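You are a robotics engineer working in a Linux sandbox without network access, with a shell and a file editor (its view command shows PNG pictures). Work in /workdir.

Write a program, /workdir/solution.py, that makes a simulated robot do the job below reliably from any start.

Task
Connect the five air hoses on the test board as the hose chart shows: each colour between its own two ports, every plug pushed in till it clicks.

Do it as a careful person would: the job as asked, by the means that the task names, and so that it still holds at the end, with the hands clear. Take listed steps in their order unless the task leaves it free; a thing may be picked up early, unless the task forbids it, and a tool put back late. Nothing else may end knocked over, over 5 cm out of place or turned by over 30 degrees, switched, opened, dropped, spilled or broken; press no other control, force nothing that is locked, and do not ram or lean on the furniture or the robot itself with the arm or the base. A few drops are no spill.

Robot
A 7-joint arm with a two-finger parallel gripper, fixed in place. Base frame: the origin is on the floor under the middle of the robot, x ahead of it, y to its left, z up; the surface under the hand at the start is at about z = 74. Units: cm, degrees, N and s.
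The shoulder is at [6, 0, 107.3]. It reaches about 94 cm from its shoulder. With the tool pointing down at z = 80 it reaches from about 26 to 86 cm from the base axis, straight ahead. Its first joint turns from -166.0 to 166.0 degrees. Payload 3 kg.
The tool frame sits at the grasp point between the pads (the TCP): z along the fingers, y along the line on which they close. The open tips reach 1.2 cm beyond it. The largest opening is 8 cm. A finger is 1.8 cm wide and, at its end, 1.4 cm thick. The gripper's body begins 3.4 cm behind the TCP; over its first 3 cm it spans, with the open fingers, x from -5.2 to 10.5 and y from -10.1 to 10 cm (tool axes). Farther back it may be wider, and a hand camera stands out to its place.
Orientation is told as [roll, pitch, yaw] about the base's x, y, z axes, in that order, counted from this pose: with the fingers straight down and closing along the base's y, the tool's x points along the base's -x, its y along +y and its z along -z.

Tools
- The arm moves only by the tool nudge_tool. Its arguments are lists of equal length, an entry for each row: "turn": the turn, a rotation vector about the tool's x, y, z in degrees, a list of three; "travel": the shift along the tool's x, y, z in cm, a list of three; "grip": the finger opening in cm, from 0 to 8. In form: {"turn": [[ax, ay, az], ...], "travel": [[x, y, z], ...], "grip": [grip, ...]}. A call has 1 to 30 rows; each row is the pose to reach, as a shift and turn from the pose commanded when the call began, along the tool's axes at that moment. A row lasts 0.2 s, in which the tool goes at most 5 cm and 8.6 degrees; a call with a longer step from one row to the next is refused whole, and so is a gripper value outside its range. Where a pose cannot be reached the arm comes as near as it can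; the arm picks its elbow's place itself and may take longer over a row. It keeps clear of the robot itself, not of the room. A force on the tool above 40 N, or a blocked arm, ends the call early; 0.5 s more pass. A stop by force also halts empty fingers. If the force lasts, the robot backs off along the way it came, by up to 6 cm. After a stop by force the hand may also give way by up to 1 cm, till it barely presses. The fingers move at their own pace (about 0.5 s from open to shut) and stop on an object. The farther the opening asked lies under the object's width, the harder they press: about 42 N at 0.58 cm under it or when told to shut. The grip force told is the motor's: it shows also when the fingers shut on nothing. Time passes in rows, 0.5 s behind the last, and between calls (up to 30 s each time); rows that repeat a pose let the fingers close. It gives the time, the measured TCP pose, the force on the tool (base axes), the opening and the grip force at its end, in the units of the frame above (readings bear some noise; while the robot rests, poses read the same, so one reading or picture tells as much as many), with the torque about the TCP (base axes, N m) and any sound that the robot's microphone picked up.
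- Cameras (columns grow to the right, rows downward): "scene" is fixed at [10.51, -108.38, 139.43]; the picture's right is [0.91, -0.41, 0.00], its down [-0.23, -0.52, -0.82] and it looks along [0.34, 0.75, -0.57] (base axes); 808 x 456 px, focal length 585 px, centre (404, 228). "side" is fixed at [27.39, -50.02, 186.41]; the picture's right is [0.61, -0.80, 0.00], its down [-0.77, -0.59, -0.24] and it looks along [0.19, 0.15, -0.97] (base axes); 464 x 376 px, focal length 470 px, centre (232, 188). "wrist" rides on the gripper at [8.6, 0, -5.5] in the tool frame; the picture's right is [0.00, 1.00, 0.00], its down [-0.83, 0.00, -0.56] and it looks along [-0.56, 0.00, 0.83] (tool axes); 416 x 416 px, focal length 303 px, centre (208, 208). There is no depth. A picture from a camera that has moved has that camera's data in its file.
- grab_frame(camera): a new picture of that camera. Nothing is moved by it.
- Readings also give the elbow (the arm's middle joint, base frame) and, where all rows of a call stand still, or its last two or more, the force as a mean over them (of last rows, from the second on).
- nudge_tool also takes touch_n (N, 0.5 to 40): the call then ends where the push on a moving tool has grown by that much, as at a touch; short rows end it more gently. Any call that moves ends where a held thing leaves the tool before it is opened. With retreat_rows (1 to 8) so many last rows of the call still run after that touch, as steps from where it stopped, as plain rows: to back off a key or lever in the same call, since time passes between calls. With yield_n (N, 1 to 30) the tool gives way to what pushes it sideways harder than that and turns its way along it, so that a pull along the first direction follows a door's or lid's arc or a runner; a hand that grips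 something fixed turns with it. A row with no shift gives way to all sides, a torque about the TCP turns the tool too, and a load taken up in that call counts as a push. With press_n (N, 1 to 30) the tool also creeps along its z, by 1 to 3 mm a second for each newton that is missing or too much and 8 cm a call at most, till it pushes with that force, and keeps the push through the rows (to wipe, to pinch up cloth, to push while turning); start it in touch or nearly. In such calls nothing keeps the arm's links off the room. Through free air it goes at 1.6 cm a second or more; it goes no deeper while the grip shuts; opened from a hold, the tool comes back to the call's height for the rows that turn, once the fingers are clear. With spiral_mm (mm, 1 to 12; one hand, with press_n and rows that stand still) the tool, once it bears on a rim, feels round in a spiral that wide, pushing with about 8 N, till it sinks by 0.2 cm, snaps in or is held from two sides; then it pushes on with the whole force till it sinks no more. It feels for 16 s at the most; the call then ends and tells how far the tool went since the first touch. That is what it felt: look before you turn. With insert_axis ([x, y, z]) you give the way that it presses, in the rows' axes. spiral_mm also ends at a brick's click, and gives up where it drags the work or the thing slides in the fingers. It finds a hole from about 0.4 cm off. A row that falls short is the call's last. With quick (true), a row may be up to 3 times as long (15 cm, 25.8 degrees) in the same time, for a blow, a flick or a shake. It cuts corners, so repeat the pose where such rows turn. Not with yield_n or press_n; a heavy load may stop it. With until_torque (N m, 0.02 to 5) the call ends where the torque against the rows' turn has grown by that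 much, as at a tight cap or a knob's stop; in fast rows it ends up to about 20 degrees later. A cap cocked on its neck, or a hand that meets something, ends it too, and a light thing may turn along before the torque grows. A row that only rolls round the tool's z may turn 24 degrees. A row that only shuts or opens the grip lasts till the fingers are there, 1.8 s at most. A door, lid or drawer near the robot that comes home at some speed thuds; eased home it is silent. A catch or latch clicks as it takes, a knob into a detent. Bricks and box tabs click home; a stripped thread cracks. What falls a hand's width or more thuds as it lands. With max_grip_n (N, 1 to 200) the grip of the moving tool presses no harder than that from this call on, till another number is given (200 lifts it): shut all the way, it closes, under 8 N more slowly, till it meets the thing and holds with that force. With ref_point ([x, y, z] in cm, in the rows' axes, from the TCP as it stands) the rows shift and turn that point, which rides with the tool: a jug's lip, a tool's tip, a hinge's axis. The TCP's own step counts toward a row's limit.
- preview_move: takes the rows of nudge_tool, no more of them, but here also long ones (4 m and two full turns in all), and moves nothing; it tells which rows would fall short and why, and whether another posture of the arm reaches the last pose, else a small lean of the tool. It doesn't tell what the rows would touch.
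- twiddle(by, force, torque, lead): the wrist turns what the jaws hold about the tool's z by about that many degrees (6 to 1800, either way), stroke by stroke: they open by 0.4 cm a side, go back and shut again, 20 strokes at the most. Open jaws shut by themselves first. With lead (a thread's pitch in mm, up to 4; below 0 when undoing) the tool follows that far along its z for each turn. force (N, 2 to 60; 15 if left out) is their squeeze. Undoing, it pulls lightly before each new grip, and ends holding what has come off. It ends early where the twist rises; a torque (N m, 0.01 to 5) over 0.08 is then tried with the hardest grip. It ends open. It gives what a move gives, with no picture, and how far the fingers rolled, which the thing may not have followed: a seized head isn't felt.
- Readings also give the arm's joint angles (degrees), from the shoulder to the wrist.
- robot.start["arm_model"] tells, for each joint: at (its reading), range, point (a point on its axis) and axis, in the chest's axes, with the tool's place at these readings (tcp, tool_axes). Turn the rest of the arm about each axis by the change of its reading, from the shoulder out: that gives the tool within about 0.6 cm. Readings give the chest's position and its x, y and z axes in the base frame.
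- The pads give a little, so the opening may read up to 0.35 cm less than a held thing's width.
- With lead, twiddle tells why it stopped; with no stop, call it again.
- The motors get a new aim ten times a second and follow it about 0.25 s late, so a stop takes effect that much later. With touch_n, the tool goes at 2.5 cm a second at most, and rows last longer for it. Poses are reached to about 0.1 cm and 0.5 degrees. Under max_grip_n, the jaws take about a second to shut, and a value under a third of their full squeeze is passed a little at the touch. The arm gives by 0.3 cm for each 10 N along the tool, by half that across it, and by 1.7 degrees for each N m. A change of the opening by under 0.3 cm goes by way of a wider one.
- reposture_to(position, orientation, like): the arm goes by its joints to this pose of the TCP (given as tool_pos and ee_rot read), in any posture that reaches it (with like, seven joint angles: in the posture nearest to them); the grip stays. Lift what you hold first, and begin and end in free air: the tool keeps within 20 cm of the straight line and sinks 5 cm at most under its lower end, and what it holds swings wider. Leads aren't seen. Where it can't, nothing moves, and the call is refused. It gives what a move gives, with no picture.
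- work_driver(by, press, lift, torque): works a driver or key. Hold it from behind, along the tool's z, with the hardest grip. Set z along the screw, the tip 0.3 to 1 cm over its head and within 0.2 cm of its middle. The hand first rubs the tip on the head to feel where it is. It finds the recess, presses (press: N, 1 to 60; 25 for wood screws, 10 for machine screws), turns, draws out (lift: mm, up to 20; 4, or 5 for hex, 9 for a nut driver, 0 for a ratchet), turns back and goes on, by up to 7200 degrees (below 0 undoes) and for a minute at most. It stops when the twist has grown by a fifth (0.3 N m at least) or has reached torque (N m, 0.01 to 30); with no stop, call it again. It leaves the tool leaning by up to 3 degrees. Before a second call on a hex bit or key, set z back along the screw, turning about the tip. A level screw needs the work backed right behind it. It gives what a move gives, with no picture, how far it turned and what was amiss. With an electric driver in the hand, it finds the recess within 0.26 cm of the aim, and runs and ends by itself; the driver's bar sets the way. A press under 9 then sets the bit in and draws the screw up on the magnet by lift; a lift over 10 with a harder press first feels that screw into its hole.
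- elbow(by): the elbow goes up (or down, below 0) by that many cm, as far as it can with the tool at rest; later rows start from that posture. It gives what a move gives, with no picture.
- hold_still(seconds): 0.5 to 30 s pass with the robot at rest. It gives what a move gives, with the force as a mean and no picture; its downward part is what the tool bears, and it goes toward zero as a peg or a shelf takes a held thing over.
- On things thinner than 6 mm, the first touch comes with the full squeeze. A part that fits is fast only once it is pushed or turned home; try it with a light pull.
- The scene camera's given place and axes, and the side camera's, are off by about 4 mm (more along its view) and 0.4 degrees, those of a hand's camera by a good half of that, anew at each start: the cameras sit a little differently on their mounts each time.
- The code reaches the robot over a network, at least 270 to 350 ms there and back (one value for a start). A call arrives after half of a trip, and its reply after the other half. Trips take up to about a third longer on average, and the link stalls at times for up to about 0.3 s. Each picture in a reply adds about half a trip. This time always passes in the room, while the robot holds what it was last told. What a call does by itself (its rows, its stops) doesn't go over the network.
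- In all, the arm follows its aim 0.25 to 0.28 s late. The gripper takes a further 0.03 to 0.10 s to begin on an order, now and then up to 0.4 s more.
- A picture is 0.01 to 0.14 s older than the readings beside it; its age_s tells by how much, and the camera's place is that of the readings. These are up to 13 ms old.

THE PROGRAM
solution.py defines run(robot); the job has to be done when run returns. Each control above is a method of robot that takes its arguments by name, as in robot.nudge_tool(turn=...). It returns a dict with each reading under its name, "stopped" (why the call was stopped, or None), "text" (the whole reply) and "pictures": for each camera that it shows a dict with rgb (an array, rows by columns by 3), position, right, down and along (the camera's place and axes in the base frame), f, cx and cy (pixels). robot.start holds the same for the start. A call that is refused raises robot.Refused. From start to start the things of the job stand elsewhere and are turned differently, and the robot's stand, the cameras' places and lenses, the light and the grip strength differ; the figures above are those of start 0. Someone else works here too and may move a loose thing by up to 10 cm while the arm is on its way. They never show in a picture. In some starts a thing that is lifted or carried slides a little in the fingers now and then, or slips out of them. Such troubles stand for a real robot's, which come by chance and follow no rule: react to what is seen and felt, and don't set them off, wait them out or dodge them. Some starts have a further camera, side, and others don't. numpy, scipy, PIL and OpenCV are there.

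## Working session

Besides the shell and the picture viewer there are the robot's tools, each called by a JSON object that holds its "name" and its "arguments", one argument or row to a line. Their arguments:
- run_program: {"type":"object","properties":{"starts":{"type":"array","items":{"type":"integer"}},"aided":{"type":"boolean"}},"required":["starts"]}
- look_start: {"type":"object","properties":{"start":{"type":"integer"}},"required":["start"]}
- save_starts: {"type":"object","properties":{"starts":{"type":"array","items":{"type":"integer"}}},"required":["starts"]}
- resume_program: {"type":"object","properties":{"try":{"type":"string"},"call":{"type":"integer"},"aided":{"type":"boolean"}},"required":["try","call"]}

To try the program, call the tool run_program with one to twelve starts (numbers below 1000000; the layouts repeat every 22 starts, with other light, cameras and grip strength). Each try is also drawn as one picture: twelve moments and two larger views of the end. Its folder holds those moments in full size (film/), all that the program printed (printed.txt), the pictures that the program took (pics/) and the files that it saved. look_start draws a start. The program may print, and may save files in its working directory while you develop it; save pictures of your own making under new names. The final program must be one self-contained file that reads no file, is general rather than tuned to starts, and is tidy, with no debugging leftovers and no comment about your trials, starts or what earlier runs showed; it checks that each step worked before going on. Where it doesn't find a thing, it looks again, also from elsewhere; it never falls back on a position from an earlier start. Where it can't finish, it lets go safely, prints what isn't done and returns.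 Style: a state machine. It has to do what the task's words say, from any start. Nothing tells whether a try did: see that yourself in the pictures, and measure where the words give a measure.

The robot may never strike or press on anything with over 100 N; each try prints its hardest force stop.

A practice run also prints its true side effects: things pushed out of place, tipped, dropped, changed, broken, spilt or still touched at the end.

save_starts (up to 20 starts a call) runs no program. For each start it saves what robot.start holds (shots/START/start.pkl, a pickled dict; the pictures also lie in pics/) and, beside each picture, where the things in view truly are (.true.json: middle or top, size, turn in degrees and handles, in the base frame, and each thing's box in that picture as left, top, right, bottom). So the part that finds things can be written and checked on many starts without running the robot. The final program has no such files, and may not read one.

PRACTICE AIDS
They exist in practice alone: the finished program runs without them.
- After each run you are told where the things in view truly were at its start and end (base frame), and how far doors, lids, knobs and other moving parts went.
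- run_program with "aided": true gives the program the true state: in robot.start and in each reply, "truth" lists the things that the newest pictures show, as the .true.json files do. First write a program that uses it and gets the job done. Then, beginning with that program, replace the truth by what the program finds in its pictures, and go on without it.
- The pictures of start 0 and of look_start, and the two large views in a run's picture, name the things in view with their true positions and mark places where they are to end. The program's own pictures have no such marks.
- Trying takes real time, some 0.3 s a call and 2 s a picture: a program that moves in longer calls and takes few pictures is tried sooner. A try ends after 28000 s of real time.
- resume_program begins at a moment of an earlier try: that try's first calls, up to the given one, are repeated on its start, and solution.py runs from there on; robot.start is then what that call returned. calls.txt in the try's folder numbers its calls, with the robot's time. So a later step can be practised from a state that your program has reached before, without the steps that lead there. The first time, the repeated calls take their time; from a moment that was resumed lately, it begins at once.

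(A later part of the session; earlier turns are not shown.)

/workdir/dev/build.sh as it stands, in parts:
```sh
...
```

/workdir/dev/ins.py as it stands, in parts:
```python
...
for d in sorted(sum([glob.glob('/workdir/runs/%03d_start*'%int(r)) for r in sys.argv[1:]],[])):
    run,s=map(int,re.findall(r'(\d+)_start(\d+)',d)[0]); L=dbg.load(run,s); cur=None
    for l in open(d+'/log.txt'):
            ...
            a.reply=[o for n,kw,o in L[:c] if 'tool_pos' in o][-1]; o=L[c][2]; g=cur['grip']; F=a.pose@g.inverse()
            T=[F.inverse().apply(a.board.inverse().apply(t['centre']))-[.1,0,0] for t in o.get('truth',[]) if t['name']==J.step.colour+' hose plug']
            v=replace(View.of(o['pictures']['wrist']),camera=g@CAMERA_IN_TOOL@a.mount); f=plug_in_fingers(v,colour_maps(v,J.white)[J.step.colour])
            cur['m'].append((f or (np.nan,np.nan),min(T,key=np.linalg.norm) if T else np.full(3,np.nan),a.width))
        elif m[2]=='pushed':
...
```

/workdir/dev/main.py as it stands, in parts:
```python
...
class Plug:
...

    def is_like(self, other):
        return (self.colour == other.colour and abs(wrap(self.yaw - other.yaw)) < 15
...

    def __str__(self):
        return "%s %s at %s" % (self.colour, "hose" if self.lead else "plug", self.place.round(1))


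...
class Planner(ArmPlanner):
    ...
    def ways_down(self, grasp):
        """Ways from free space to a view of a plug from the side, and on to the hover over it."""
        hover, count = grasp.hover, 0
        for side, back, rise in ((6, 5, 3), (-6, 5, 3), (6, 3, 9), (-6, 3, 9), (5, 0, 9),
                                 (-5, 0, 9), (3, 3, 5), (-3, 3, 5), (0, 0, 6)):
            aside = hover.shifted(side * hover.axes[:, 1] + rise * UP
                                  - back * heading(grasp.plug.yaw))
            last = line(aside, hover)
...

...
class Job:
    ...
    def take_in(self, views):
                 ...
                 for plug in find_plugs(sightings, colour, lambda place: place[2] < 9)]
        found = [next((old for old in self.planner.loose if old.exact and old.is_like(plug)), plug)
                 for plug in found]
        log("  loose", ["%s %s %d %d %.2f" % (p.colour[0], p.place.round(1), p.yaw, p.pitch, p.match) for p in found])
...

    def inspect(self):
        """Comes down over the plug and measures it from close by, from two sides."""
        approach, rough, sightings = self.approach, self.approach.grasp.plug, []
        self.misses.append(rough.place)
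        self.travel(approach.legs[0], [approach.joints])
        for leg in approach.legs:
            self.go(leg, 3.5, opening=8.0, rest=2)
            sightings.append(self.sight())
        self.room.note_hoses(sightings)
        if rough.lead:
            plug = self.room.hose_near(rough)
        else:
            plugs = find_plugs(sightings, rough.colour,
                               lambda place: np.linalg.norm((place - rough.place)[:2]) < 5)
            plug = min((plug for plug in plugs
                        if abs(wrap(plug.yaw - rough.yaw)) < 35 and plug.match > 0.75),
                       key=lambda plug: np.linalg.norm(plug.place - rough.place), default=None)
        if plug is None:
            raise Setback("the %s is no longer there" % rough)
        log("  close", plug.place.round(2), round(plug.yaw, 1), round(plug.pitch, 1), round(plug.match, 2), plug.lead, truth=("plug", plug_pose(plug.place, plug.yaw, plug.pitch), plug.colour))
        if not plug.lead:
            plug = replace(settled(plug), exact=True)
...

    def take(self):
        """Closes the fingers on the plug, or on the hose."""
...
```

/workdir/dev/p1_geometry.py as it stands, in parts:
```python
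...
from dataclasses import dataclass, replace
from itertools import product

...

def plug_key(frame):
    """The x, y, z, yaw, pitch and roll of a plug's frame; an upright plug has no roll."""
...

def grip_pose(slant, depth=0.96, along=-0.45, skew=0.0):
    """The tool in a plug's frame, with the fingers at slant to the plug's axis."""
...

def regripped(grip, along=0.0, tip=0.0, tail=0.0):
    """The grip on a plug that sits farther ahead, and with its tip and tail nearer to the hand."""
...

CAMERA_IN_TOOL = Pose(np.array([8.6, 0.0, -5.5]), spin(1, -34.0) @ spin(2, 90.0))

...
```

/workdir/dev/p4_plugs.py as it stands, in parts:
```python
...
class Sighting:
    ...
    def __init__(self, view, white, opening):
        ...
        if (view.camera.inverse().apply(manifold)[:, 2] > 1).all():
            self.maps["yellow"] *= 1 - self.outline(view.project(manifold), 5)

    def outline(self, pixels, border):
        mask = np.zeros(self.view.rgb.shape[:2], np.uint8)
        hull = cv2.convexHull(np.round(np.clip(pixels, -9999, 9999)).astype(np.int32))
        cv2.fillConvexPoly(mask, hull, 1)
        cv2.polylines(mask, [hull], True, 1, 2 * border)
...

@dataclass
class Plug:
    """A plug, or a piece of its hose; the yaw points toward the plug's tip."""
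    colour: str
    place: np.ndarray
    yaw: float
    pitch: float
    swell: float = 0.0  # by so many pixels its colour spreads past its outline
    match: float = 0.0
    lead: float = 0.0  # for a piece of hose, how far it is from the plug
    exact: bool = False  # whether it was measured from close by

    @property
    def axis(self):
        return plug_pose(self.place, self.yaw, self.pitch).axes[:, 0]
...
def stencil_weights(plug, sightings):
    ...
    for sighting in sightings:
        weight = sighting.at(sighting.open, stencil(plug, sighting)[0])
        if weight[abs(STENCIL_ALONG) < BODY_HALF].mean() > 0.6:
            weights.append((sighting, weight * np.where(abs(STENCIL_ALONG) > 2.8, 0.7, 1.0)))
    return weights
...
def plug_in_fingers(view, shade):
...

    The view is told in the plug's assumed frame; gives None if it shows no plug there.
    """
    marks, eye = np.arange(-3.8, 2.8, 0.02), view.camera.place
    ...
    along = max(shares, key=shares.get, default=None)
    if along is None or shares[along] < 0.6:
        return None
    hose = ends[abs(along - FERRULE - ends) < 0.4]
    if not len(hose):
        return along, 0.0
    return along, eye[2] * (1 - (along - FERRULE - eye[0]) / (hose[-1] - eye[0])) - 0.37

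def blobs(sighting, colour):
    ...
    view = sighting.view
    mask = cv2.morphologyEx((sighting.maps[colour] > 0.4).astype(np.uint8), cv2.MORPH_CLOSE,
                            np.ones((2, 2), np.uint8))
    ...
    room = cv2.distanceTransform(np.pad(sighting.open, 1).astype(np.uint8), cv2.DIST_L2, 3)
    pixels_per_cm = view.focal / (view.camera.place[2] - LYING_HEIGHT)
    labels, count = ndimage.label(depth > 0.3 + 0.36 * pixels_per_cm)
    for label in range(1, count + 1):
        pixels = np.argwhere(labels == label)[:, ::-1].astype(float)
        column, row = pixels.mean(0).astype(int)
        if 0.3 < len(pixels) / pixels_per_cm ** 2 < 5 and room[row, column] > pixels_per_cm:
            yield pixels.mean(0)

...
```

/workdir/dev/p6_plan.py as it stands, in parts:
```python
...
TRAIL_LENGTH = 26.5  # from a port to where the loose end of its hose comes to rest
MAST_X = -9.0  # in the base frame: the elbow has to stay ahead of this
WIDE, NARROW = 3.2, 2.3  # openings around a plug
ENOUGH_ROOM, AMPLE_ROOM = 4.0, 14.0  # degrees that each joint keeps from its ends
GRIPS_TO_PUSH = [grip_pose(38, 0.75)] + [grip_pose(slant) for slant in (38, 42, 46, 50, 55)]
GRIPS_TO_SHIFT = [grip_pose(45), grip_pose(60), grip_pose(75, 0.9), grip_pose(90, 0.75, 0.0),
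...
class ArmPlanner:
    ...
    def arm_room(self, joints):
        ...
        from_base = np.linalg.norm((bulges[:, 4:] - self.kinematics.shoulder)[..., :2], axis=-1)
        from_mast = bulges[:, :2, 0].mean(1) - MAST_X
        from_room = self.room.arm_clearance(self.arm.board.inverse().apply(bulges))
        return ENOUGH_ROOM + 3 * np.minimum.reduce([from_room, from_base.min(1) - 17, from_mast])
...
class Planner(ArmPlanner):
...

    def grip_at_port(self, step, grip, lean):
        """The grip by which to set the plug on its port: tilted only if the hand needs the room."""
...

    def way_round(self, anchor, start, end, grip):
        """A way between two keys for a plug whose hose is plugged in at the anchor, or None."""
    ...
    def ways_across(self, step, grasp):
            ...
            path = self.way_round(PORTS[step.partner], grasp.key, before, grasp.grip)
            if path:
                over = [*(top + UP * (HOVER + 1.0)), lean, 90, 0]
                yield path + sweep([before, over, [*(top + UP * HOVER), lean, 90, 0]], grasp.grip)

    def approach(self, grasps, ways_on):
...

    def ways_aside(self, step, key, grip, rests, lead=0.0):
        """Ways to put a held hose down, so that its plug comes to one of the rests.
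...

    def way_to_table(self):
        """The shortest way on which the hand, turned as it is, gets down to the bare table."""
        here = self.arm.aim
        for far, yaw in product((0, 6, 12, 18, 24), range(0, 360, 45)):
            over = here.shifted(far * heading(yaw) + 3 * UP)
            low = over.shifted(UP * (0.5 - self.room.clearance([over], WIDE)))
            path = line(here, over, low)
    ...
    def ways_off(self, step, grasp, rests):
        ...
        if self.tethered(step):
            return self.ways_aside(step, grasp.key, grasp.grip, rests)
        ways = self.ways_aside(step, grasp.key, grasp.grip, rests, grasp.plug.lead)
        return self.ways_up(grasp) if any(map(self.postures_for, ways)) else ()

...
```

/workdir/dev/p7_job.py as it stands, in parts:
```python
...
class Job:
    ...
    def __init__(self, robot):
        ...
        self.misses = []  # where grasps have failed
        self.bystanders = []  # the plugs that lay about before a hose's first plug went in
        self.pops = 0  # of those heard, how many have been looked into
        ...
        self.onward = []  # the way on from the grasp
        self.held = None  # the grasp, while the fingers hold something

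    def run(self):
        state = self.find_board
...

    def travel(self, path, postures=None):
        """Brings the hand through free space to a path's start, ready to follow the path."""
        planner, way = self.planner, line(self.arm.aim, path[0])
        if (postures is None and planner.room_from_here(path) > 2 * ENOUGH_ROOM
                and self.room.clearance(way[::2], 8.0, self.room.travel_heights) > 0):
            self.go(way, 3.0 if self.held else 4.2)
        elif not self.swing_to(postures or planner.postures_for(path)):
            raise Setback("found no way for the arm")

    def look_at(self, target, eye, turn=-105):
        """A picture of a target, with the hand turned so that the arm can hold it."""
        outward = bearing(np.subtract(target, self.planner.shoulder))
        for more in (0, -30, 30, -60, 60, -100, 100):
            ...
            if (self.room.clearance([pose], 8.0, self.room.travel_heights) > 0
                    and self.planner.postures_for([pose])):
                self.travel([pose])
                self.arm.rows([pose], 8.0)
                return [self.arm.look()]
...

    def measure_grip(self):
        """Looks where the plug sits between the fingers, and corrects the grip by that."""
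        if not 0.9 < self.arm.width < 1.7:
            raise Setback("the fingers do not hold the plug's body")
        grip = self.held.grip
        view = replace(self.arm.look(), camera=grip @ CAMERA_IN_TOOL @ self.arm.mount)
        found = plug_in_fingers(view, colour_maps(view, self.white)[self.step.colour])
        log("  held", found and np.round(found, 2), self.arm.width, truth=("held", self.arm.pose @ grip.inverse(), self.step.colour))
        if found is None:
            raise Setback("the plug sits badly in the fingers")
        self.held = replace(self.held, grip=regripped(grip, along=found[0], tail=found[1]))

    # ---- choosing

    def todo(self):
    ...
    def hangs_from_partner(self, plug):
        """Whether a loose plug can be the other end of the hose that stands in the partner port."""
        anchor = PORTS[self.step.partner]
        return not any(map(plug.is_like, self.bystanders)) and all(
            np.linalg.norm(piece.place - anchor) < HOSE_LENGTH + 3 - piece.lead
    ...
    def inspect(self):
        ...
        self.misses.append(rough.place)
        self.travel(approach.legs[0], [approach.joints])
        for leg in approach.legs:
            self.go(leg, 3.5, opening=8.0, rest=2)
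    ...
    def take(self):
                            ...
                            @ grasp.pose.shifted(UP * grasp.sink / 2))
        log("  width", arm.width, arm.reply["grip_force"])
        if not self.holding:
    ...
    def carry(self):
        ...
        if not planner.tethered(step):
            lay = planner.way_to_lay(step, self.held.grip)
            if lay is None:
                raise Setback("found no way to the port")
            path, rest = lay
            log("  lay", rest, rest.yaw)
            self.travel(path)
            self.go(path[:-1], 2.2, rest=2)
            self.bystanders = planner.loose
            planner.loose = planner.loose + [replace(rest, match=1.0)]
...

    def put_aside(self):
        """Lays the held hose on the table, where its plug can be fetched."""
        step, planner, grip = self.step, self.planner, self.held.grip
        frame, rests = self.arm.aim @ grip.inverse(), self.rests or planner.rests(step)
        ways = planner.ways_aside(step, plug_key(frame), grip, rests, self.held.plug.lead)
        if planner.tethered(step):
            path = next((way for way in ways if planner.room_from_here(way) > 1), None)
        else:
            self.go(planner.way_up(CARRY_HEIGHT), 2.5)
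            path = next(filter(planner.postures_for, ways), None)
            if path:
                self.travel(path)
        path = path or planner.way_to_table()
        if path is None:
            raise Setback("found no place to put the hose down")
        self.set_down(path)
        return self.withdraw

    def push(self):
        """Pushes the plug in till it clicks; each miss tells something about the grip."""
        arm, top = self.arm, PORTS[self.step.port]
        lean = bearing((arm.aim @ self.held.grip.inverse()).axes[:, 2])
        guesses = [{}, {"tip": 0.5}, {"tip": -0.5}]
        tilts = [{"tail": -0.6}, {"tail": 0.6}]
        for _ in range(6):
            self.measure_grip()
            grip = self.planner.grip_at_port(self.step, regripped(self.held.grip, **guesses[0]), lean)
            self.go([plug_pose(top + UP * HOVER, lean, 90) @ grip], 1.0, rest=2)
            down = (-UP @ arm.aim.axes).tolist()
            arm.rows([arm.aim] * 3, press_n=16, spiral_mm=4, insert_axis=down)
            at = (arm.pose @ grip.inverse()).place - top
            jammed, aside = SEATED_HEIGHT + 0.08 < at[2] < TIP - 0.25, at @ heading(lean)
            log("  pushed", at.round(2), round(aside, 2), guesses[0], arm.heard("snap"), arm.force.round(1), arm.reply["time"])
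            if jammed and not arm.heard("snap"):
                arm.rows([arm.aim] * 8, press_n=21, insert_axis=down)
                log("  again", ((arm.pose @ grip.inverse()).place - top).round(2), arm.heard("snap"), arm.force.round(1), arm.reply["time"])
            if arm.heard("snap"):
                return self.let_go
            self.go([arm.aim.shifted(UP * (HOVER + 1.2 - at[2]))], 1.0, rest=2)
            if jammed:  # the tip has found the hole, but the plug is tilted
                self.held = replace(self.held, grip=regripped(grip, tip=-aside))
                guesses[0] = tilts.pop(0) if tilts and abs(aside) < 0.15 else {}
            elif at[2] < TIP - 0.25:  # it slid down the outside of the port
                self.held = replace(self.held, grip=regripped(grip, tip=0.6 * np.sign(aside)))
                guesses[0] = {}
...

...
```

```bash
cd /workdir/dev && python lg.py 21 11 345 420 | cut -c1-150 | head -12; python lg.py 21 12 300 470 | cut -c1-170; python - <<'E'
import dbg,cv2,numpy as np,re
from mont import mont
ims=[];lab=[]
for r,s,n in ((21,11,2),(21,12,2)):
    L=dbg.load(r,s); cs=[int(m) for m in re.findall(r'\[(\d+)\] SETBACK the \w+ plug at .* is no longer',open('/workdir/runs/%03d_start%d/log.txt'%(r,s)).read())]
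    for c in cs[:n+1:2]:
        for k in (c-3,c-1): ims.append(L[k][2]['pictures']['wrist']['rgb'][...,::-1]); lab.append('%d/%d'%(s,k))
mont(ims,'../v/a.png',4,1.0,lab)
E
```

```text
[346] plan ['green [ -4.6 -33. 2.1]'] ('green [ -4.6 -33. 2.1]', (2.3), (3.0)) []
[353] SETBACK the green [ -4.6 -33. 2.1] is no longer there
[363] plan ['green [ -3.9 -32. 1.4]'] ('green [ -3.9 -32. 1.4]', (10.5), (9.66)) []
[369] SETBACK the green [ -3.9 -32. 1.4] is no longer there
[379] plan ['green [ -4. -32. 1.2]'] ('green [ -4. -32. 1.2]', (10.4), (19.0)) ['green [-13.2 -33.3 0.6]']
[385] SETBACK the green [ -4. -32. 1.2] is no longer there
[394] plan ['green [ -3.9 -32. 1.3]'] ('green [ -3.9 -32. 1.3]', (16.1), (28.66)) ['green [-13.2 -33.3 0.6]']
[400] SETBACK the green [ -3.9 -32. 1.3] is no longer there
[409] plan ['green [ -4. -32. 1.2]'] ('green [ -4. -32. 1.2]', (23.9), (36.66)) ['green [-13.2 -33.3 0.6]']
[415] SETBACK the green [ -4. -32. 1.2] is no longer there
[301] plan ['blue [20. -5.3 0.6]'] ('blue [20. -5.3 0.6]', (-9.4), (3.33)) []
[306] close [19.93 -5.38 0.75] -103.6 -2.3 0.96 0.0 | [0.1 0. 0.16]
[306] grasp 3.33 0.0 0 42.0 [-0.45 0. 0.96] [ 0. -1. 0.] 3.2
[310] held [0.14 0.12] 1.26 | [0.16 0.01 0.65]
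[311] lay blue [17. 42.1 0.9] 22.5
[314] held [-0.06 0.02] 1.26 | [0. 0.02 0.66]
[316] pushed [ 0.51 -0.76 0.9 ] 0.91 {} False [-0.1 -0.7 7.1] 618.7
[318] held [-0.04 -0.12] 1.26 | [ 0.09 -0.03 0.32]
[320] pushed [ 0.1 -0.72 1.47] 0.68 {} False [-1.4 0.3 7.2] 629.9
[321] again [ 0.17 -0.74 1.4 ] False [-2.6 -0.7 18.8] 632.3
[323] held [-0.06 0.08] 1.26 | [ 0.03 -0.03 0.75]
[325] pushed [ 0.21 -1.26 0.02] 1.19 {} False [-0.6 -1. 6.8] 648.9
[327] held [-0.02 0.03] 1.26 | [0.07 0.02 0.31]
[329] pushed [ 0.32 -0.62 1.45] 0.69 {} False [-1. 0.3 7.3] 661.1
[330] again [ 0.38 -0.65 1.35] False [-2.6 -0.3 19. ] 663.5
[332] held [-0.06 0.24] 1.26 | [-0.01 0.03 0.62]
[334] pushed [ 0.54 -0.7 0.82] 0.87 {} False [-0.3 -1. 7. ] 678.9
[336] held None 1.26 | [ 0.01 -0.02 0.24]
[337] SETBACK the plug sits badly in the fingers
[352] plan ['blue [11.7 16.2 0.6]', 'blue [-6.4 25.7 0.9]'] ('blue [-6.4 25.7 0.9]', (-12.5), (0.0)) []
[357] close [-6.37 25.71 0.9 ] -137.6 14.4 0.96 0.0 | [0.02 0.1 0.05]
[357] grasp 0.0 0.0 0 38.0 [-0.45 0. 0.75] [ 0. -1. 0.] 3.2
[361] held [0.06 0.24] 1.39 | [0.04 0.01 0. ]
[362] lay blue [15.2 43. 0.9] 30.0
[365] held [-0.04 0.2 ] 1.38 | [ 0.01 0.01 -0.12]
[367] pushed [-0.18 0.2 1.65] -0.26 {} False [0.7 0.1 7.6] 755.8
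[368] again [-0.14 0.19 1.61] False [-6.3 0.6 19.5] 758.2
[370] held [-0.18 0. ] 1.23 | [-0.1 0.05 -0.39]
[372] pushed [0.03 0.02 1.81] -0.01 {} False [-0.7 -0.2 7.3] 769.9
[373] again [ 0.05 -0.03 1.65] False [-6. -0.3 18.9] 772.4
[375] held [-0.02 -0.37] 1.23 | [ 0.07 0.01 -0.36]
[377] pushed [-0.01 0.02 1.32] -0.02 {'tail': -0.6} True [-0.7 0.2 5.7] 781.3
[381] stands [0.03 0.01 1.08] 0.97 | [-0.21 -0.1 -0.04]
[389] plan ['blue [15.2 35.7 0.6]'] ('blue [15.2 35.7 0.6]', (-8.3), (3.33)) []
[395] SETBACK the blue [15.2 35.7 0.6] is no longer there
[404] plan ['blue [18. 34.2 0.6]'] ('blue [18. 34.2 0.6]', (-7.8), (3.33)) []
[409] close [17.48 33.66 2.71] -35.0 -3.2 0.8 0.0 | [ 0.1 -0.28 -2.01]
[409] grasp 0.0 0.8 0 38.0 [-0.45 0. 0.75] [ 0. -1. 0.] 3.2
[412] width 0.0 21.5
[413] SETBACK the fingers missed the blue [17.5 33.7 2.7]
[422] plan ['blue [13.3 33.9 0.6]'] ('blue [13.3 33.9 0.6]', (-7.9), (3.33)) []
[428] SETBACK the blue [13.3 33.9 0.6] is no longer there
[437] plan ['blue [10.7 35.6 0.8]'] ('blue [10.7 35.6 0.8]', (-11.4), (0.0)) []
[443] SETBACK the blue [10.7 35.6 0.8] is no longer there
[452] plan ['blue [ 9.6 35.7 0.6]'] ('blue [ 9.6 35.7 0.6]', (-8.2), (3.33)) []
[458] SETBACK the blue [ 9.6 35.7 0.6] is no longer there
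 [460 nudge_tool t=916.0] ['heard: thud']
```

View /workdir/v/a.png

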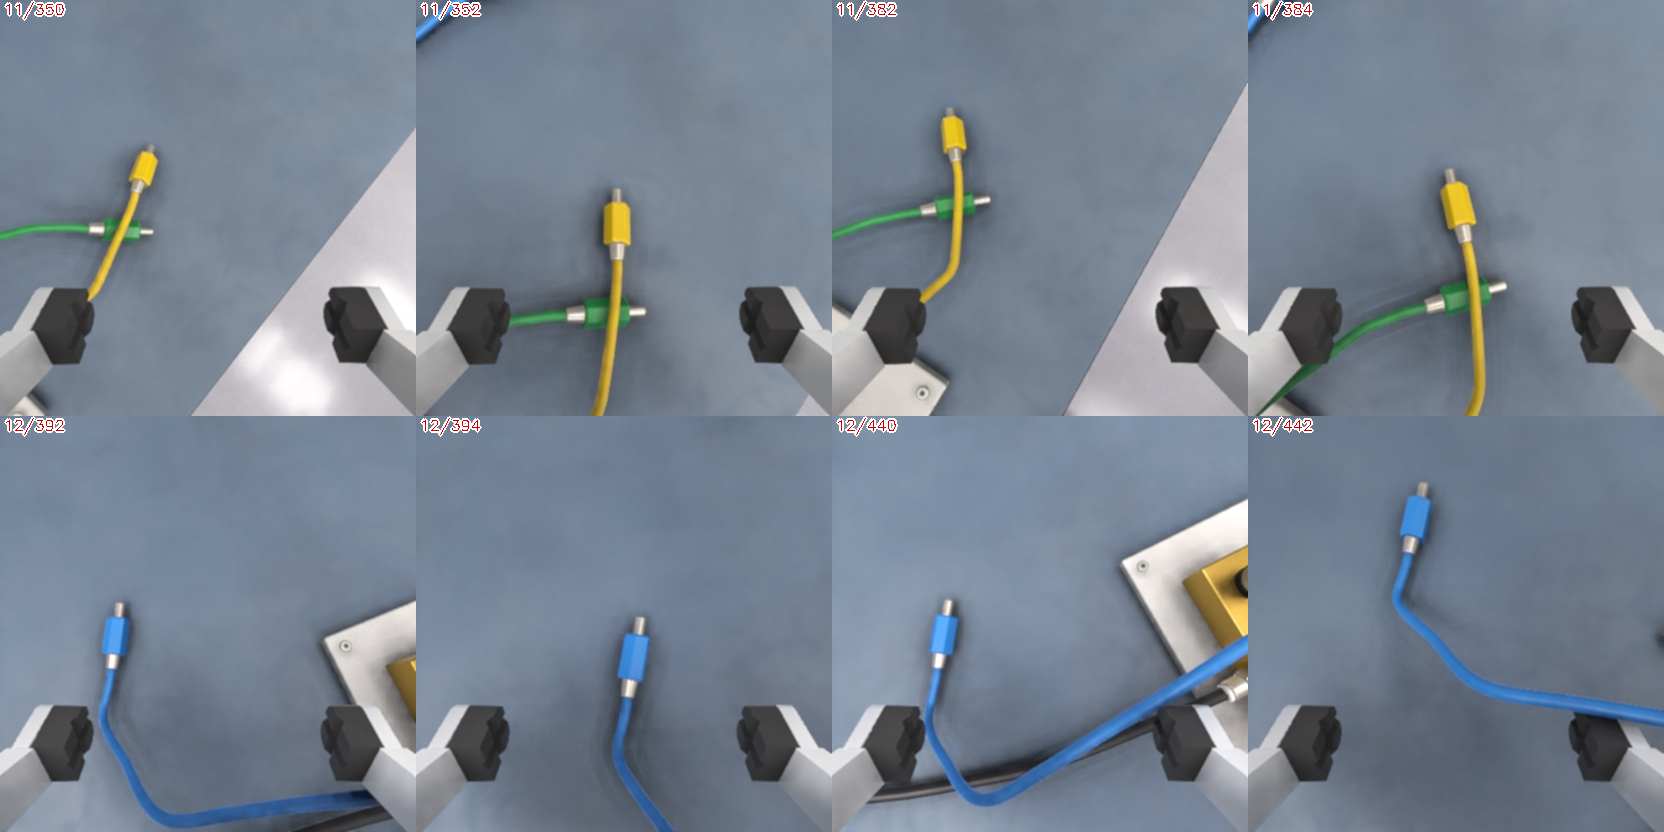

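```bash
cd /workdir/dev && cat t24.py | head -30; python t24.py 21 2>&1 | cut -c1-200 | tail -50
```

```text
import re,glob,sys,numpy as np,collections
out=collections.defaultdict(list)
for d in sorted(sum([glob.glob('/workdir/runs/%03d_start*'%int(r)) for r in sys.argv[1:]],[])):
    step=None; lay={}
    for l in open(d+'/log.txt'):
        m=re.search(r'== \w+ [\d.]+ (.*)',l)
        if m: step=m[1]
        m=re.search(r'lay (\w+) plug at \[(.*?)\] (\S+)',l)
        if m: lay[m[1]]=(step,np.array(m[2].split(),float)[:2].round(),round(float(m[3])))
        m=re.search(r'close \[(.*?)\] (\S+) (\S+)',l)
        if m and step in('AIR 1','AIR 2','LIFT A','PUSH A','PUSH B'):
            c={'A':'blue'}.get(step[0]) or {'LIFT A':'green','PUSH A':'red','PUSH B':'yellow'}[step]
            if c in lay: s,p,y=lay.pop(c); out[s].append('%s:(%d,%d)%d>(%d,%d)%d/%d'%(d.split('start')[1],*p,y,*np.round(np.array(m[1].split(),float)[:2]),float(m[2]),float(m[3])))
for k,v in out.items(): print(k,' '.join(v))
LIFT P 0:(15,28)10>(15,29)22/7 10:(14,30)19>(15,28)18/17 11:(15,28)10>(16,26)6/13 12:(15,28)10>(11,34)46/17 13:(15,28)10>(14,28)17/16 14:(15,28)10>(13,32)38/18 15:(15,28)10>(18,25)10/15 8:(15,28)10>(1
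PUSHER OUT 0:(8,-35)-49>(8,-34)-67/31 14:(10,-34)-51>(5,-35)-66/22 15:(8,-35)-49>(6,-34)-55/28
LIFT UP 10:(-8,-36)-88>(-8,-37)-90/17 11:(-8,-36)-88>(1,-35)-116/32 12:(-8,-36)-88>(-6,-37)-86/16 13:(-8,-36)-88>(-10,-37)-95/16 15:(-8,-36)-88>(-7,-37)-88/17 8:(-8,-36)-88>(-5,-37)-80/18
AIR 1 12:(15,43)30>(20,-5)-103/-2 12:(17,42)22>(-6,26)-137/14
```

```bash
cd /workdir/dev && for s in 8 10 11 13 14 15; do grep -A400 "== find_plug .* PUSH P" ../runs/021_start$s/log.txt | grep -m1 " close " | cut -c1-70;  grep -B60 -m1 "== find_plug .* PUSH P" ../runs/021_start$s/log.txt | grep " lay "; done; python - <<'E'
import pic,re
import cv2,numpy as np
ims=[]
for s in (8,13,15,11):
    t=open('/workdir/runs/021_start%d/log.txt'%s).read(); c=int(re.search(r'\[(\d+)\] == find_plug \S+ PUSH P',t)[1])
    pic.pics(21,s,[c-1],cols=1,at=(10,25,5),half=110); ims.append(cv2.imread('../v/a.png'))
cv2.imwrite('../v/a.png',np.hstack(ims))
E
```

```text
[299]   close [16.37 42.94  0.76] 43.4 8.0 0.93 0.0 | truth in its fra
[221]   lay red plug at [ 12.  -33.9   0.9] -42.5
[276]   lay blue plug at [15.2 43.   0.9] 30.0
[315]   close [19.26 41.2   0.96] 34.8 16.3 0.95 0.0 | truth in its fr
[237]   lay red plug at [  6.1 -34.8   0.9] -57.5
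[292]   lay blue plug at [15.2 43.   0.9] 30.0
[522]   close [19.22 42.7   0.91] 49.4 15.4 0.94 0.0 | truth in its fr
[469]   lay red plug at [  8.4 -34.6   0.9] -48.75
[499]   lay blue plug at [16.3 42.5  0.9] 32.5
[301]   close [16.63 40.57  0.84] 35.4 9.9 0.95 0.0 | truth in its fra
[279]   lay blue plug at [15.2 43.   0.9] 30.0
[342]   close [17.63 40.15  0.93] 28.2 7.5 0.96 0.0 | truth in its fra
[290]   lay red plug at [  9.7 -34.4   0.9] -51.25
[320]   lay blue plug at [15.2 43.   0.9] 30.0
[279]   close [15.31 40.62  0.68] 28.0 3.1 0.94 0.0 | truth in its fra
[226]   lay red plug at [  8.4 -34.6   0.9] -48.75
[257]   lay blue plug at [15.2 43.   0.9] 30.0
```

View /workdir/v/a.png

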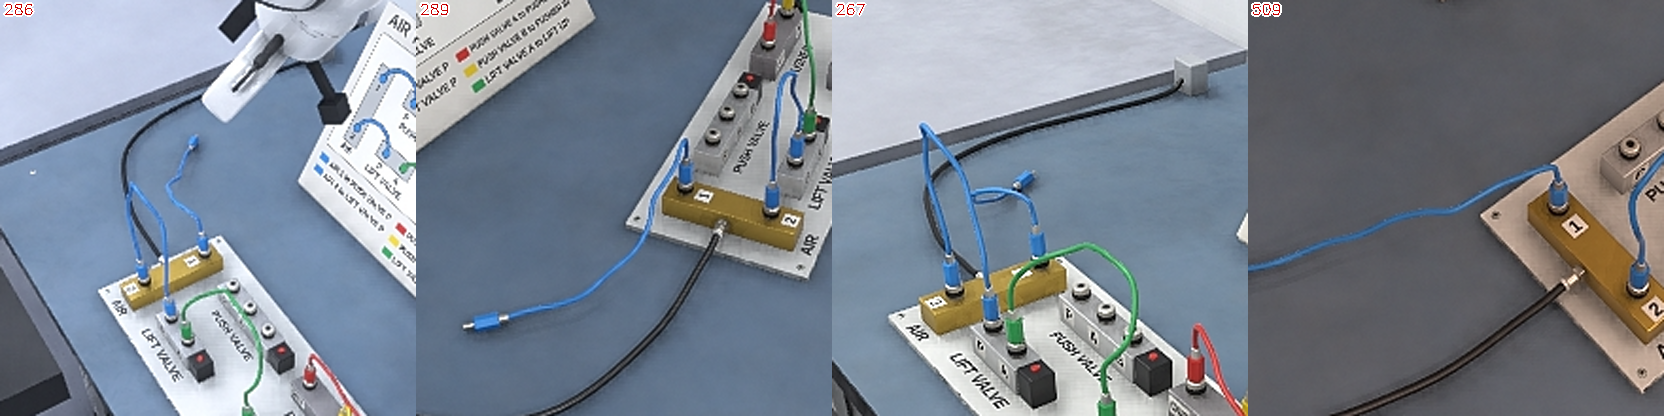

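```bash
cd /workdir/dev && cat > ed.py <<'E'
def sub(f,a,b):
    s=open(f).read(); assert s.count(a)==1,(f,a[:60],s.count(a)); open(f,'w').write(s.replace(a,b))
def between(f,a,b,new):
    s=open(f).read(); assert s.count(a)==1,(f,a,s.count(a)); i=s.index(a); j=s.index(b,i); open(f,'w').write(s[:i]+new+s[j:])
E
python - <<'E'
from ed import *
between('p1_geometry.py','def regripped(','CAMERA_IN_TOOL = Pose(','''@dataclass
class Seat:
    """How a held plug sits: how much farther ahead than aimed at, how much nearer its ends are."""
    along: float = 0.0
    tip: float = 0.08
    tail: float = 0.0

    def grip(self, aimed):
        pitch = np.degrees(np.arctan2(self.tail - self.tip, TIP + FERRULE))
        middle = (self.tip * FERRULE + self.tail * TIP) / (TIP + FERRULE)
        return plug_pose([self.along, 0.0, middle], 0.0, pitch).inverse() @ aimed


''')
f='p4_plugs.py'
sub(f,'''    The view is told in the plug's assumed frame; gives None if it shows no plug there.
''','''    The view is told in the plug's assumed frame.  What it does not show is given as None.
''')
sub(f,'''    if along is None or shares[along] < 0.6:
        return None
''','''    if along is None or shares[along] < 0.6:
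        return None, None
''')
sub(f,'''    if not len(hose):
        return along, 0.0
''','''    if not len(hose) or hose[-1] > eye[0] - 1.2:
        return along, None
''')
sub(f,'''            self.maps["yellow"] *= 1 - self.outline(view.project(manifold), 5)
''','''            self.maps["yellow"] *= 1 - self.outline(view.project(manifold), 5)
        self.others = {  # for each colour, where hoses of the other colours may hide it
            colour: cv2.dilate(np.float32(np.max(
                [self.maps[other] for other in HOSE_COLOURS if other != colour], 0) > 0.4),
                np.ones((3, 3))) for colour in HOSE_COLOURS}
''')
sub(f,'''        weight = sighting.at(sighting.open, stencil(plug, sighting)[0])
        if weight[abs(STENCIL_ALONG) < BODY_HALF].mean() > 0.6:
''','''        points = stencil(plug, sighting)[0]
        weight = (sighting.at(sighting.open, points)
                  * (1 - sighting.at(sighting.others[plug.colour], points)))
        if weight[(abs(STENCIL_ALONG) < BODY_HALF) & (abs(STENCIL_ACROSS) < 0.75)].mean() > 0.45:
''')
between(f,'''    mask = cv2.morphologyEx((sighting.maps[colour] > 0.4)''','''    labels, count = ndimage.label(depth''','''    pixels_per_cm = view.focal / (view.camera.place[2] - LYING_HEIGHT)
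    mask, bridged = (cv2.morphologyEx(np.uint8(sighting.maps[colour] > 0.4), cv2.MORPH_CLOSE,
                                      np.ones((size, size))) for size in (2, int(pixels_per_cm) + 4))
    mask |= bridged & np.uint8(sighting.others[colour])
    depth = cv2.distanceTransform(mask, cv2.DIST_L2, cv2.DIST_MASK_PRECISE)
    room = cv2.distanceTransform(np.pad(sighting.open, 1).astype(np.uint8), cv2.DIST_L2, 3)
''')
f='p6_plan.py'
sub(f,'''MAST_X = -9.0  # in the base frame: the elbow has to stay ahead of this''','''MAST = np.array([-16.0, 16.0])  # in the base frame: the pole on the robot's stand''')
sub(f,'''        from_mast = bulges[:, :2, 0].mean(1) - MAST_X
''','''        from_mast = np.minimum(bulges[:, :2, 0].mean(1) - MAST[0] - 7,
                               np.linalg.norm(bulges[:, 2:, :2] - MAST, axis=-1).min(1) - 12)
''')
sub(f,'''GRIPS_TO_PUSH = [grip_pose(38, 0.75)] + [grip_pose(slant) for slant in (38, 42, 46, 50, 55)]''',
'''GRIPS_TO_PUSH = [grip_pose(46, 0.75), grip_pose(42), grip_pose(38, 0.75), grip_pose(46),
                 grip_pose(50), grip_pose(55)]''')
between(f,'    def grip_at_port(','    def way_round(','''    def grip_at_port(self, step, aimed, seat, lean):
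        """The grip by which to set a plug on its port, as upright as hand and arm have room for."""
        for share in (1.0, 0.6, 0.3, 0.0):
            grip = replace(seat, tail=seat.tip + share * (seat.tail - seat.tip)).grip(aimed)
            seated = plug_pose(PORTS[step.port] + UP * SEATED_HEIGHT, lean, 90) @ grip
            if list(self.leans_at(step, grip, [lean])) and self.room_from_here([seated]) > 1:
                break
        return grip

''')
sub(f,'''        for far, yaw in product((0, 6, 12, 18, 24), range(0, 360, 45)):
            over = here.shifted(far * heading(yaw) + 3 * UP)
''','''        spots = sorted(product((14, 18, 22), range(-32, 37, 8)),
                       key=lambda spot: np.linalg.norm(here.place[:2] - spot))
        for spot in spots:
            over = Pose(at_height(spot, here.place[2] + 3), here.axes)
''')
f='p7_job.py'
sub(f,"self.bystanders = []  # the plugs that lay about before a hose's first plug went in","self.bystanders = {}  # by port, the plugs that lay about before a hose was plugged in there")
sub(f,"self.bystanders = planner.loose","self.bystanders[step.port] = planner.loose")
sub(f,"""        anchor = PORTS[self.step.partner]
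        return not any(map(plug.is_like, self.bystanders)) and all(""","""        anchor = PORTS[self.step.partner]
        return not any(map(plug.is_like, self.bystanders.get(self.step.partner, ()))) and all(""")
sub(f,"""        self.held = None  # the grasp, while the fingers hold something
""","""        self.held = None  # the grasp, while the fingers hold something
        self.seat = Seat()
""")
between(f,'    def measure_grip(self):','    # ---- choosing','''    def measure_grip(self):
        """Looks where the plug sits between the fingers."""
        if not 0.9 < self.arm.width < 1.7:
            raise Setback("the fingers do not hold the plug's body")
        view = replace(self.arm.look(), camera=self.held.grip @ CAMERA_IN_TOOL @ self.arm.mount)
        along, tail = plug_in_fingers(view, colour_maps(view, self.white)[self.step.colour])
        log("  held", along and round(along, 2), tail and round(tail, 2), self.arm.width, truth=("held", self.arm.pose @ self.held.grip.inverse(), self.step.colour))
        if along is None:
            raise Setback("the plug sits badly in the fingers")
        self.seat.along = along
        if tail is not None:
            self.seat.tail = (self.seat.tail + np.clip(0.8 * tail, -0.9, 0.5)) / 2

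''')
sub(f,'''        log("  width", arm.width''','''        self.seat = Seat(tail=-0.25 if grasp.plug.pitch > 8 else 0.05)
        log("  width", arm.width''')
sub(f,"planner.way_to_lay(step, self.held.grip)","planner.way_to_lay(step, self.seat.grip(self.held.grip))")
between(f,'    def push(self):','    def let_go(self):','''    def push(self):
        """Pushes the plug in till it clicks; each miss tells something about its seat."""
        arm, seat, top = self.arm, self.seat, PORTS[self.step.port]
        lean = bearing((arm.aim @ self.held.grip.inverse()).axes[:, 2])
        tips, tilts, tilt = cycle((0.45, -0.9, 0.45)), cycle((-0.5, 0.5, 0.0)), 0.0
        for _ in range(7):
            self.measure_grip()
            grip = self.planner.grip_at_port(
                self.step, self.held.grip, replace(seat, tail=seat.tail + tilt), lean)
            self.go([plug_pose(top + UP * HOVER, lean, 90) @ grip], 1.0, rest=2)
            down = (-UP @ arm.aim.axes).tolist()
            arm.rows([arm.aim] * 3, press_n=16, spiral_mm=4, insert_axis=down)
            at = (arm.pose @ grip.inverse()).place - top
            aside = at @ heading(lean)
            log("  pushed", at.round(2), "aside %.2f tip %.2f tail %.2f" % (aside, seat.tip, seat.tail + tilt), arm.heard("snap"), arm.force.round(1), arm.reply["time"])
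            if arm.heard("snap"):
                return self.let_go
            if at[2] > TIP - 0.25:  # the tip stayed on the rim
                seat.tip += next(tips)
            elif at[2] < SEATED_HEIGHT + 0.08 or np.linalg.norm(at[:2]) > 0.62:  # it slid off
                seat.tip += 0.45 * np.sign(aside)
            else:  # it found the hole, but the plug is tilted
                arm.rows([arm.aim] * 8, press_n=21, insert_axis=down)
                log("  again", ((arm.pose @ grip.inverse()).place - top).round(2), arm.heard("snap"), arm.force.round(1), arm.reply["time"])
                if arm.heard("snap"):
                    return self.let_go
                seat.tip -= aside
                tilt = next(tilts) if abs(aside) < 0.2 else 0.0
            self.go([arm.aim.shifted(UP * (HOVER + 1.2 - at[2]))], 1.0, rest=2)
            if abs(seat.tip) > 1.5:
                break
        raise Setback("the plug did not go in")

''')
sub('p1_geometry.py','from itertools import product','from itertools import cycle, product')
between(f,'    def put_aside(self):','    def push(self):','''    def put_aside(self):
        """Lays the held hose on the table: back if it is plugged in, else where it can be fetched."""
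        step, planner, grip, here = self.step, self.planner, self.held.grip, self.arm.aim
        if planner.tethered(step):
            gone = np.argmin([here.distance_to(pose)[0] for pose in self.onward[:-1]])
            if gone > 1:
                self.set_down(self.onward[gone::-1])
            return self.withdraw
        ways = planner.ways_to_lie(step, grip, self.rests or planner.rests(step), self.held.plug.lead)
        self.go(planner.way_up(CARRY_HEIGHT), 2.5)
        path = next(filter(planner.postures_for, ways), None)
        if path:
            self.travel(path)
        path = path or planner.way_to_table()
        if path is None:
            raise Setback("found no place to put the hose down")
        self.set_down(path)
        return self.withdraw

''')
between(f,'    def travel(self','    def look_at(','''    def travel(self, path, postures=None):
        """Brings the hand through free space to a path's start, ready to follow the path."""
        arm, planner, way = self.arm, self.planner, line(self.arm.aim, path[0])
        if (postures is None and planner.room_from_here(path) > 2 * ENOUGH_ROOM
                and self.room.clearance(way[::2], 8.0, self.room.travel_heights) > 0):
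            if arm.follow(way, 3.0 if self.held else 4.2):
                return True
            if arm.reply["stopped"]:
                raise Setback("the arm stopped short: %s" % arm.reply["stopped"])
        return self.swing_to(postures or planner.postures_for(path))

''')
sub(f,'''                    and self.planner.postures_for([pose])):
                self.travel([pose])
                self.arm.rows''','''                    and self.planner.postures_for([pose]) and self.travel([pose])):
                self.arm.rows''')
sub(f,'''        self.travel(approach.legs[0], [approach.joints])
''','''        if not self.travel(approach.legs[0], [approach.joints]):
            raise Setback("found no way for the arm")
''')
sub(f,'''            if lay is None:
                raise Setback("found no way to the port")
            path, rest = lay
            log("  lay", rest, rest.yaw)
            self.travel(path)
''','''            if lay is None or not self.travel(lay[0]):
                raise Setback("found no way to the port")
            path, rest = lay
            log("  lay", rest, rest.yaw)
''')
sub(f,'''        if path:
            self.travel(path)
        path = path or planner.way_to_table()
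''','''        if not (path and self.travel(path)):
            path = planner.way_to_table()
''')
f='p6_plan.py'
between(f,'    def ways_aside(','    def way_to_table(','''    def heights_around(self, step, place):
        """The heights of all things, with the loose plugs but the one at a place."""
        plugs, _ = self.room.clutter(Plug(step.colour, place, 0, 0), self.loose)
        return np.maximum(self.room.heights, plugs)

    def ways_aside(self, step, grasp, rests):
        """Ways to bring the loose end of a hose that is plugged in to one of the rests."""
        heights = self.heights_around(step, grasp.plug.place)
        for rest in rests:
            end = [*(rest.place + 0.5 * UP), rest.yaw, 5, 0]
            path = self.way_round(PORTS[step.partner], grasp.key, end, grasp.grip)
            if path and self.room.clearance(path[-1:], WIDE, heights) > 0:
                yield path

    def ways_to_lie(self, step, grasp, rests):
        """Ways to put a hanging hose down, so that one of its plugs comes to one of the rests."""
        heights, lead = self.heights_around(step, grasp.plug.place), grasp.plug.lead
        for rest, (turn, near) in product(rests, ((0, lead), (180, HOSE_LENGTH + 2 * FERRULE - lead))):
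            if near <= 22:
                keys = [[*at_height(rest.place + along * heading(rest.yaw), height),
                         rest.yaw + turn, 0, 0]
                        for along, height in ((-24, CARRY_HEIGHT), (-24, 26 - near / 3),
                                              (1 - 0.6 * near, 7), (-near, 1.2))]
                path = sweep(keys, grasp.grip)
                if self.room.clearance(path, WIDE, heights) > 0.3:
                    yield path

''')
between(f,'''            return self.ways_aside(step, grasp.key, grasp.grip, rests)''','''        return self.ways_up(grasp) if any''','''            return self.ways_aside(step, grasp, rests)
        ways = self.ways_to_lie(step, grasp, rests)
''')
f='p7_job.py'
sub(f,"ways = planner.ways_to_lie(step, grip, self.rests or planner.rests(step), self.held.plug.lead)","ways = planner.ways_to_lie(step, self.held, self.rests or planner.rests(step))")
sub(f,"step, planner, grip, here = self.step, self.planner, self.held.grip, self.arm.aim","step, planner, here = self.step, self.planner, self.arm.aim")
between('p1_geometry.py','def plug_key(','def grip_pose(','')
E
sh build.sh; grep -n "plug_key" p*.py; sed -i "s/cur\['m'\].append((f or (np.nan,np.nan)/cur['m'].append(([np.nan if x is None else x for x in f]/" ins.py; python ins.py 19 21; python - <<'E'
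import pickle,numpy as np
D=pickle.load(open('ins.pkl','rb'))
M=[(d['id'],k,m) for d in D for k,m in enumerate(d['m'])]
print(len(M),[(i,k) for i,k,m in M if np.isnan(m[0][0])], sum(np.isnan(m[0][1]) for i,k,m in M))
print([(i,k,np.round(m[0][0],2),m[1].round(2)) for i,k,m in M if abs(m[0][0]-m[1][0])>0.22])
E
```

```text
340 [((21, 11, 315), 1)] 36
[((21, 11, 74), 3, np.float64(-0.26), array([-0.04, -0.04, -0.11])), ((21, 11, 74), 6, np.float64(-0.36), array([-0.11,  0.08, -0.02]))]
```

```bash
cd /workdir/dev && export OMP_NUM_THREADS=1 && cat > t27.py <<'E'
"""close looks: two views against one view, with the truth"""
import dbg,snap,glob,re,pickle,sys
from main import *
np.set_printoptions(suppress=True,precision=2,linewidth=200)
out=[]
for d in sorted(sum([glob.glob('/workdir/runs/%03d_start*'%int(r)) for r in sys.argv[1:]],[])):
    run,s=map(int,re.findall(r'(\d+)_start(\d+)',d)[0]); L=dbg.load(run,s)
    for m in re.finditer(r'\[(\d+)\] +(close|SETBACK the \w+ plug at .* no longer)',open(d+'/log.txt').read()):
        c=int(m[1])-(m[2]!='close'); J=snap.load(run,s,c-1,'inspect'); r=J.approach.grasp.plug
        if r.lead or not (J.planner.tethered(J.step) or m[2]!='close' or c%3==0): continue
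        S=[]; B=J.arm.board.inverse()
        for k in (c-2,c):
            v=View.of(L[k][2]['pictures']['wrist']); S.append(Sighting(replace(v,camera=B@v.camera@J.arm.mount),J.white,8.0))
        T=[B.apply(t['centre']) for t in L[c][2]['truth'] if t['name']==r.colour+' hose plug']; row=[]
        if not T: continue
        t=min(T,key=lambda t:np.linalg.norm(t-r.place))
        for shown in (S,S[1:]):
            P=find_plugs(shown,r.colour,lambda p:np.linalg.norm((p-r.place)[:2])<5)
            p=min(P,key=lambda p:np.linalg.norm(p.place-r.place),default=None)
            if p: p=settled(p)
            row.append([*(plug_pose(p.place,p.yaw,p.pitch).inverse().apply(t)-[.1,0,0]),p.yaw,p.pitch,p.match] if p else [np.nan]*6)
        out.append(((run,s,c),np.array(row)))
pickle.dump(out,open('t27_%s.pkl'%sys.argv[1],'wb'))
E
(python t27.py 19 & python t27.py 21; wait); python - <<'E'
import pickle,numpy as np
np.set_printoptions(suppress=True,precision=2,linewidth=200)
D=pickle.load(open('t27_19.pkl','rb'))+pickle.load(open('t27_21.pkl','rb')); R=np.array([r for i,r in D]); print(len(D))
for k in (0,1): print(np.nanpercentile(R[:,k][:,[0,1,2,5]],[2,16,50,84,98],axis=0).T)
print(np.nanpercentile(R[:,1,4]-R[:,0,4],[2,16,50,84,98]))
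for i,r in D:
    if not (r[0,5]>0.88 and np.linalg.norm(r[0,:3])<0.4): print(i,r[0],r[1])
E
```

```text
131
[[-0.15 -0.09 -0.03  0.04  0.11]
 [-0.1  -0.04  0.02  0.08  0.13]
 [-0.18 -0.05  0.02  0.09  0.14]
 [ 0.88  0.94  0.96  0.97  0.97]]
[[-0.13 -0.07 -0.    0.06  0.13]
 [-0.11 -0.06  0.01  0.07  0.14]
 [-0.74 -0.38 -0.22 -0.02  0.13]
 [ 0.92  0.96  0.97  0.98  0.98]]
[-9.33  0.    5.32  9.72 15.33]
(19, 2, 252) [-0.13  0.11 -0.11 24.39 34.07  0.87] [nan nan nan nan nan nan]
(21, 11, 352) [nan nan nan nan nan nan] [   0.06   -0.06   -0.03 -134.55    9.57    0.95]
(21, 12, 394) [nan nan nan nan nan nan] [  0.04  -0.05   0.07 -31.25   0.     0.97]
(21, 12, 409) [  0.1   -0.28  -2.01 -34.95  -3.2    0.8 ] [  0.14  -0.11  -0.2  -36.35   5.08   0.97]
(21, 12, 427) [nan nan nan nan nan nan] [nan nan nan nan nan nan]
(21, 12, 442) [nan nan nan nan nan nan] [nan nan nan nan nan nan]
(21, 12, 457) [nan nan nan nan nan nan] [ -0.07  -0.07   0.17 -44.2    0.     0.96]
```

```bash
cd /workdir/dev && python - <<'E'
from ed import *
f='p7_job.py'
between(f,'    def inspect(self):','    def take(self):','''    def inspect(self):
        """Comes down over the plug and measures it from close by, from two sides."""
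        approach, plug, sightings = self.approach, self.approach.grasp.plug, []
        self.misses.append(plug.place)
        if not self.travel(approach.legs[0], [approach.joints]):
            raise Setback("found no way for the arm")
        for leg in approach.legs:
            self.go(leg, 3.5, opening=5.0, rest=2)
            sightings.append(self.sight())
        for _ in range(3):
            plug = self.locate(plug, sightings)
            log("  close", plug.place.round(2), round(plug.yaw, 1), round(plug.pitch, 1), round(plug.match, 2), plug.lead, plug.exact, truth=("plug", plug_pose(plug.place, plug.yaw, plug.pitch), plug.colour))
            approach.grasp, self.onward = self.choose_grasp(plug)
            if plug.exact or self.arm.aim.distance_to(approach.grasp.hover)[0] < 1.0:
                break
            self.go([approach.grasp.hover], 2.0, rest=3)
            sightings = [self.sight()]
        log("  grasp", approach.grasp.cost, approach.grasp.sink, approach.grasp.roll, np.degrees(np.arccos(approach.grasp.grip.axes[0, 2])).round(), approach.grasp.grip.place, approach.grasp.grip.axes[:, 1].round(1), approach.grasp.opening)
        return self.take

''')
sub(f,'    def measure_grip(self):','''    def locate(self, rough, sightings):
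        """A plug or a piece of hose as close sightings show it; only the last counts if it moved."""
        self.room.note_hoses(sightings)
        if rough.lead:
            found = [self.room.hose_near(rough)]
        else:
            found = [nearest_plug(rough, sightings, 0.85) if len(sightings) > 1 else None,
                     nearest_plug(rough, sightings[-1:], 0.75)]
        if not any(found):
            raise Setback("the %s is no longer there" % rough)
        plug = replace(found[0], exact=True) if found[0] else found[1]
        self.planner.loose = [plug if other is rough else other for other in self.planner.loose]
        return plug

    def measure_grip(self):''')
sub(f,"""        found = [next((old for old in self.planner.loose if old.exact and old.is_like(plug)), plug)
                 for plug in found]""","""        found = [next((old for old in self.planner.loose if old.exact and old.is_at(plug)), plug)
                 for plug in found]""")
sub(f,"map(plug.is_like,","map(plug.is_at,")
f='p4_plugs.py'
between(f,'    def is_like(','    def __str__','''    def is_at(self, other):
        return self.colour == other.colour and np.linalg.norm((self.place - other.place)[:2]) < 0.8

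''')
s=open(f).read().rstrip('\n')+'''


def nearest_plug(rough, sightings, least_match):
    """The plug that close sightings show nearest to where one was seen from afar, or None."""
    plugs = find_plugs(sightings, rough.colour,
                       lambda place: np.linalg.norm((place - rough.place)[:2]) < 8)
    plug = min((plug for plug in plugs if plug.match > least_match),
               key=lambda plug: np.linalg.norm(plug.place - rough.place), default=None)
    if plug and len(sightings) == 1:  # a single picture makes a plug seem to stand more steeply
        plug = replace(plug, place=plug.place - 0.2 * UP, pitch=max(plug.pitch - 5, 0))
    return plug and settled(plug)


'''
open(f,'w').write(s)
f='p6_plan.py'
sub(f,'''        hover, count = grasp.hover, 0
''','''        hover, count = grasp.hover, 0
        outward = hover.axes[:, 1] * np.sign(hover.axes[:, 1] @ at_height(hover.place, 0))
''')
sub(f,'''            aside = hover.shifted(side * hover.axes[:, 1] + rise * UP
                                  - back * heading(grasp.plug.yaw))''','''            aside = hover.shifted(side * outward + rise * UP - back * heading(grasp.plug.yaw))''')
E
sh build.sh; python - <<'E'
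import dbg,snap,cv2
from main import *
from mont import mont
np.set_printoptions(suppress=True,precision=2,linewidth=200)
L=dbg.load(21,11); ims=[L[c][2]['pictures']['wrist']['rgb'][...,::-1] for c in (311,315,318)]
L=dbg.load(21,14); J=snap.load(21,14,182,'find_plug'); B=J.arm.board.inverse()
V=[(c,View.of(L[c][2]['pictures']['wrist'])) for c in range(183,201) if 'wrist' in (L[c][2].get('pictures') or {})]
V=[(c,replace(v,camera=B@v.camera@J.arm.mount)) for c,v in V]; print([c for c,v in V])
J.take_in([v for c,v in V[:2]]); print([(str(p),round(p.yaw),round(p.pitch),round(p.match,2)) for p in J.planner.loose])
print([(t['name'],B.apply(t['centre']),t.get('yaw')) for t in L[V[0][0]][2]['truth'] if 'green hose plug' in t['name']])
v=V[0][1]; q=v.project(np.array([-1,-36,1.])).astype(int); q=np.clip(q,70,346); ims.append(cv2.resize(v.rgb[q[1]-70:q[1]+70,q[0]-70:q[0]+70,::-1],(416,416),interpolation=cv2.INTER_CUBIC))
mont(ims,'../v/a.png',4,1.0,['311','315','318','14'])
E
```

```text
[188, 191, 194, 197, 200]
[('blue plug at [ 18.8 -13.4   0.9]', 43, 8, 0.96), ('red plug at [16.1 -4.8  0.8]', 78, 7, 0.94), ('blue plug at [  4.8 -44.    0.6]', -99, 0, 0.91), ('yellow plug at [ 10.8 -62.7   8.8]', 161, 17, 0.61), ('red plug at [ 10.5 -38.8   0.6]', -95, 0, 0.95), ('yellow plug at [ -1.1 -41.5   0.9]', -95, 12, 1.0), ('green plug at [ -7.7 -35.6   0.9]', -88, 12, 1.0)]
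[('green hose plug', array([-4.54, -9.21,  6.85]), 10.0), ('green hose plug', array([ -1.24, -35.81,   1.05]), 79.0)]
```

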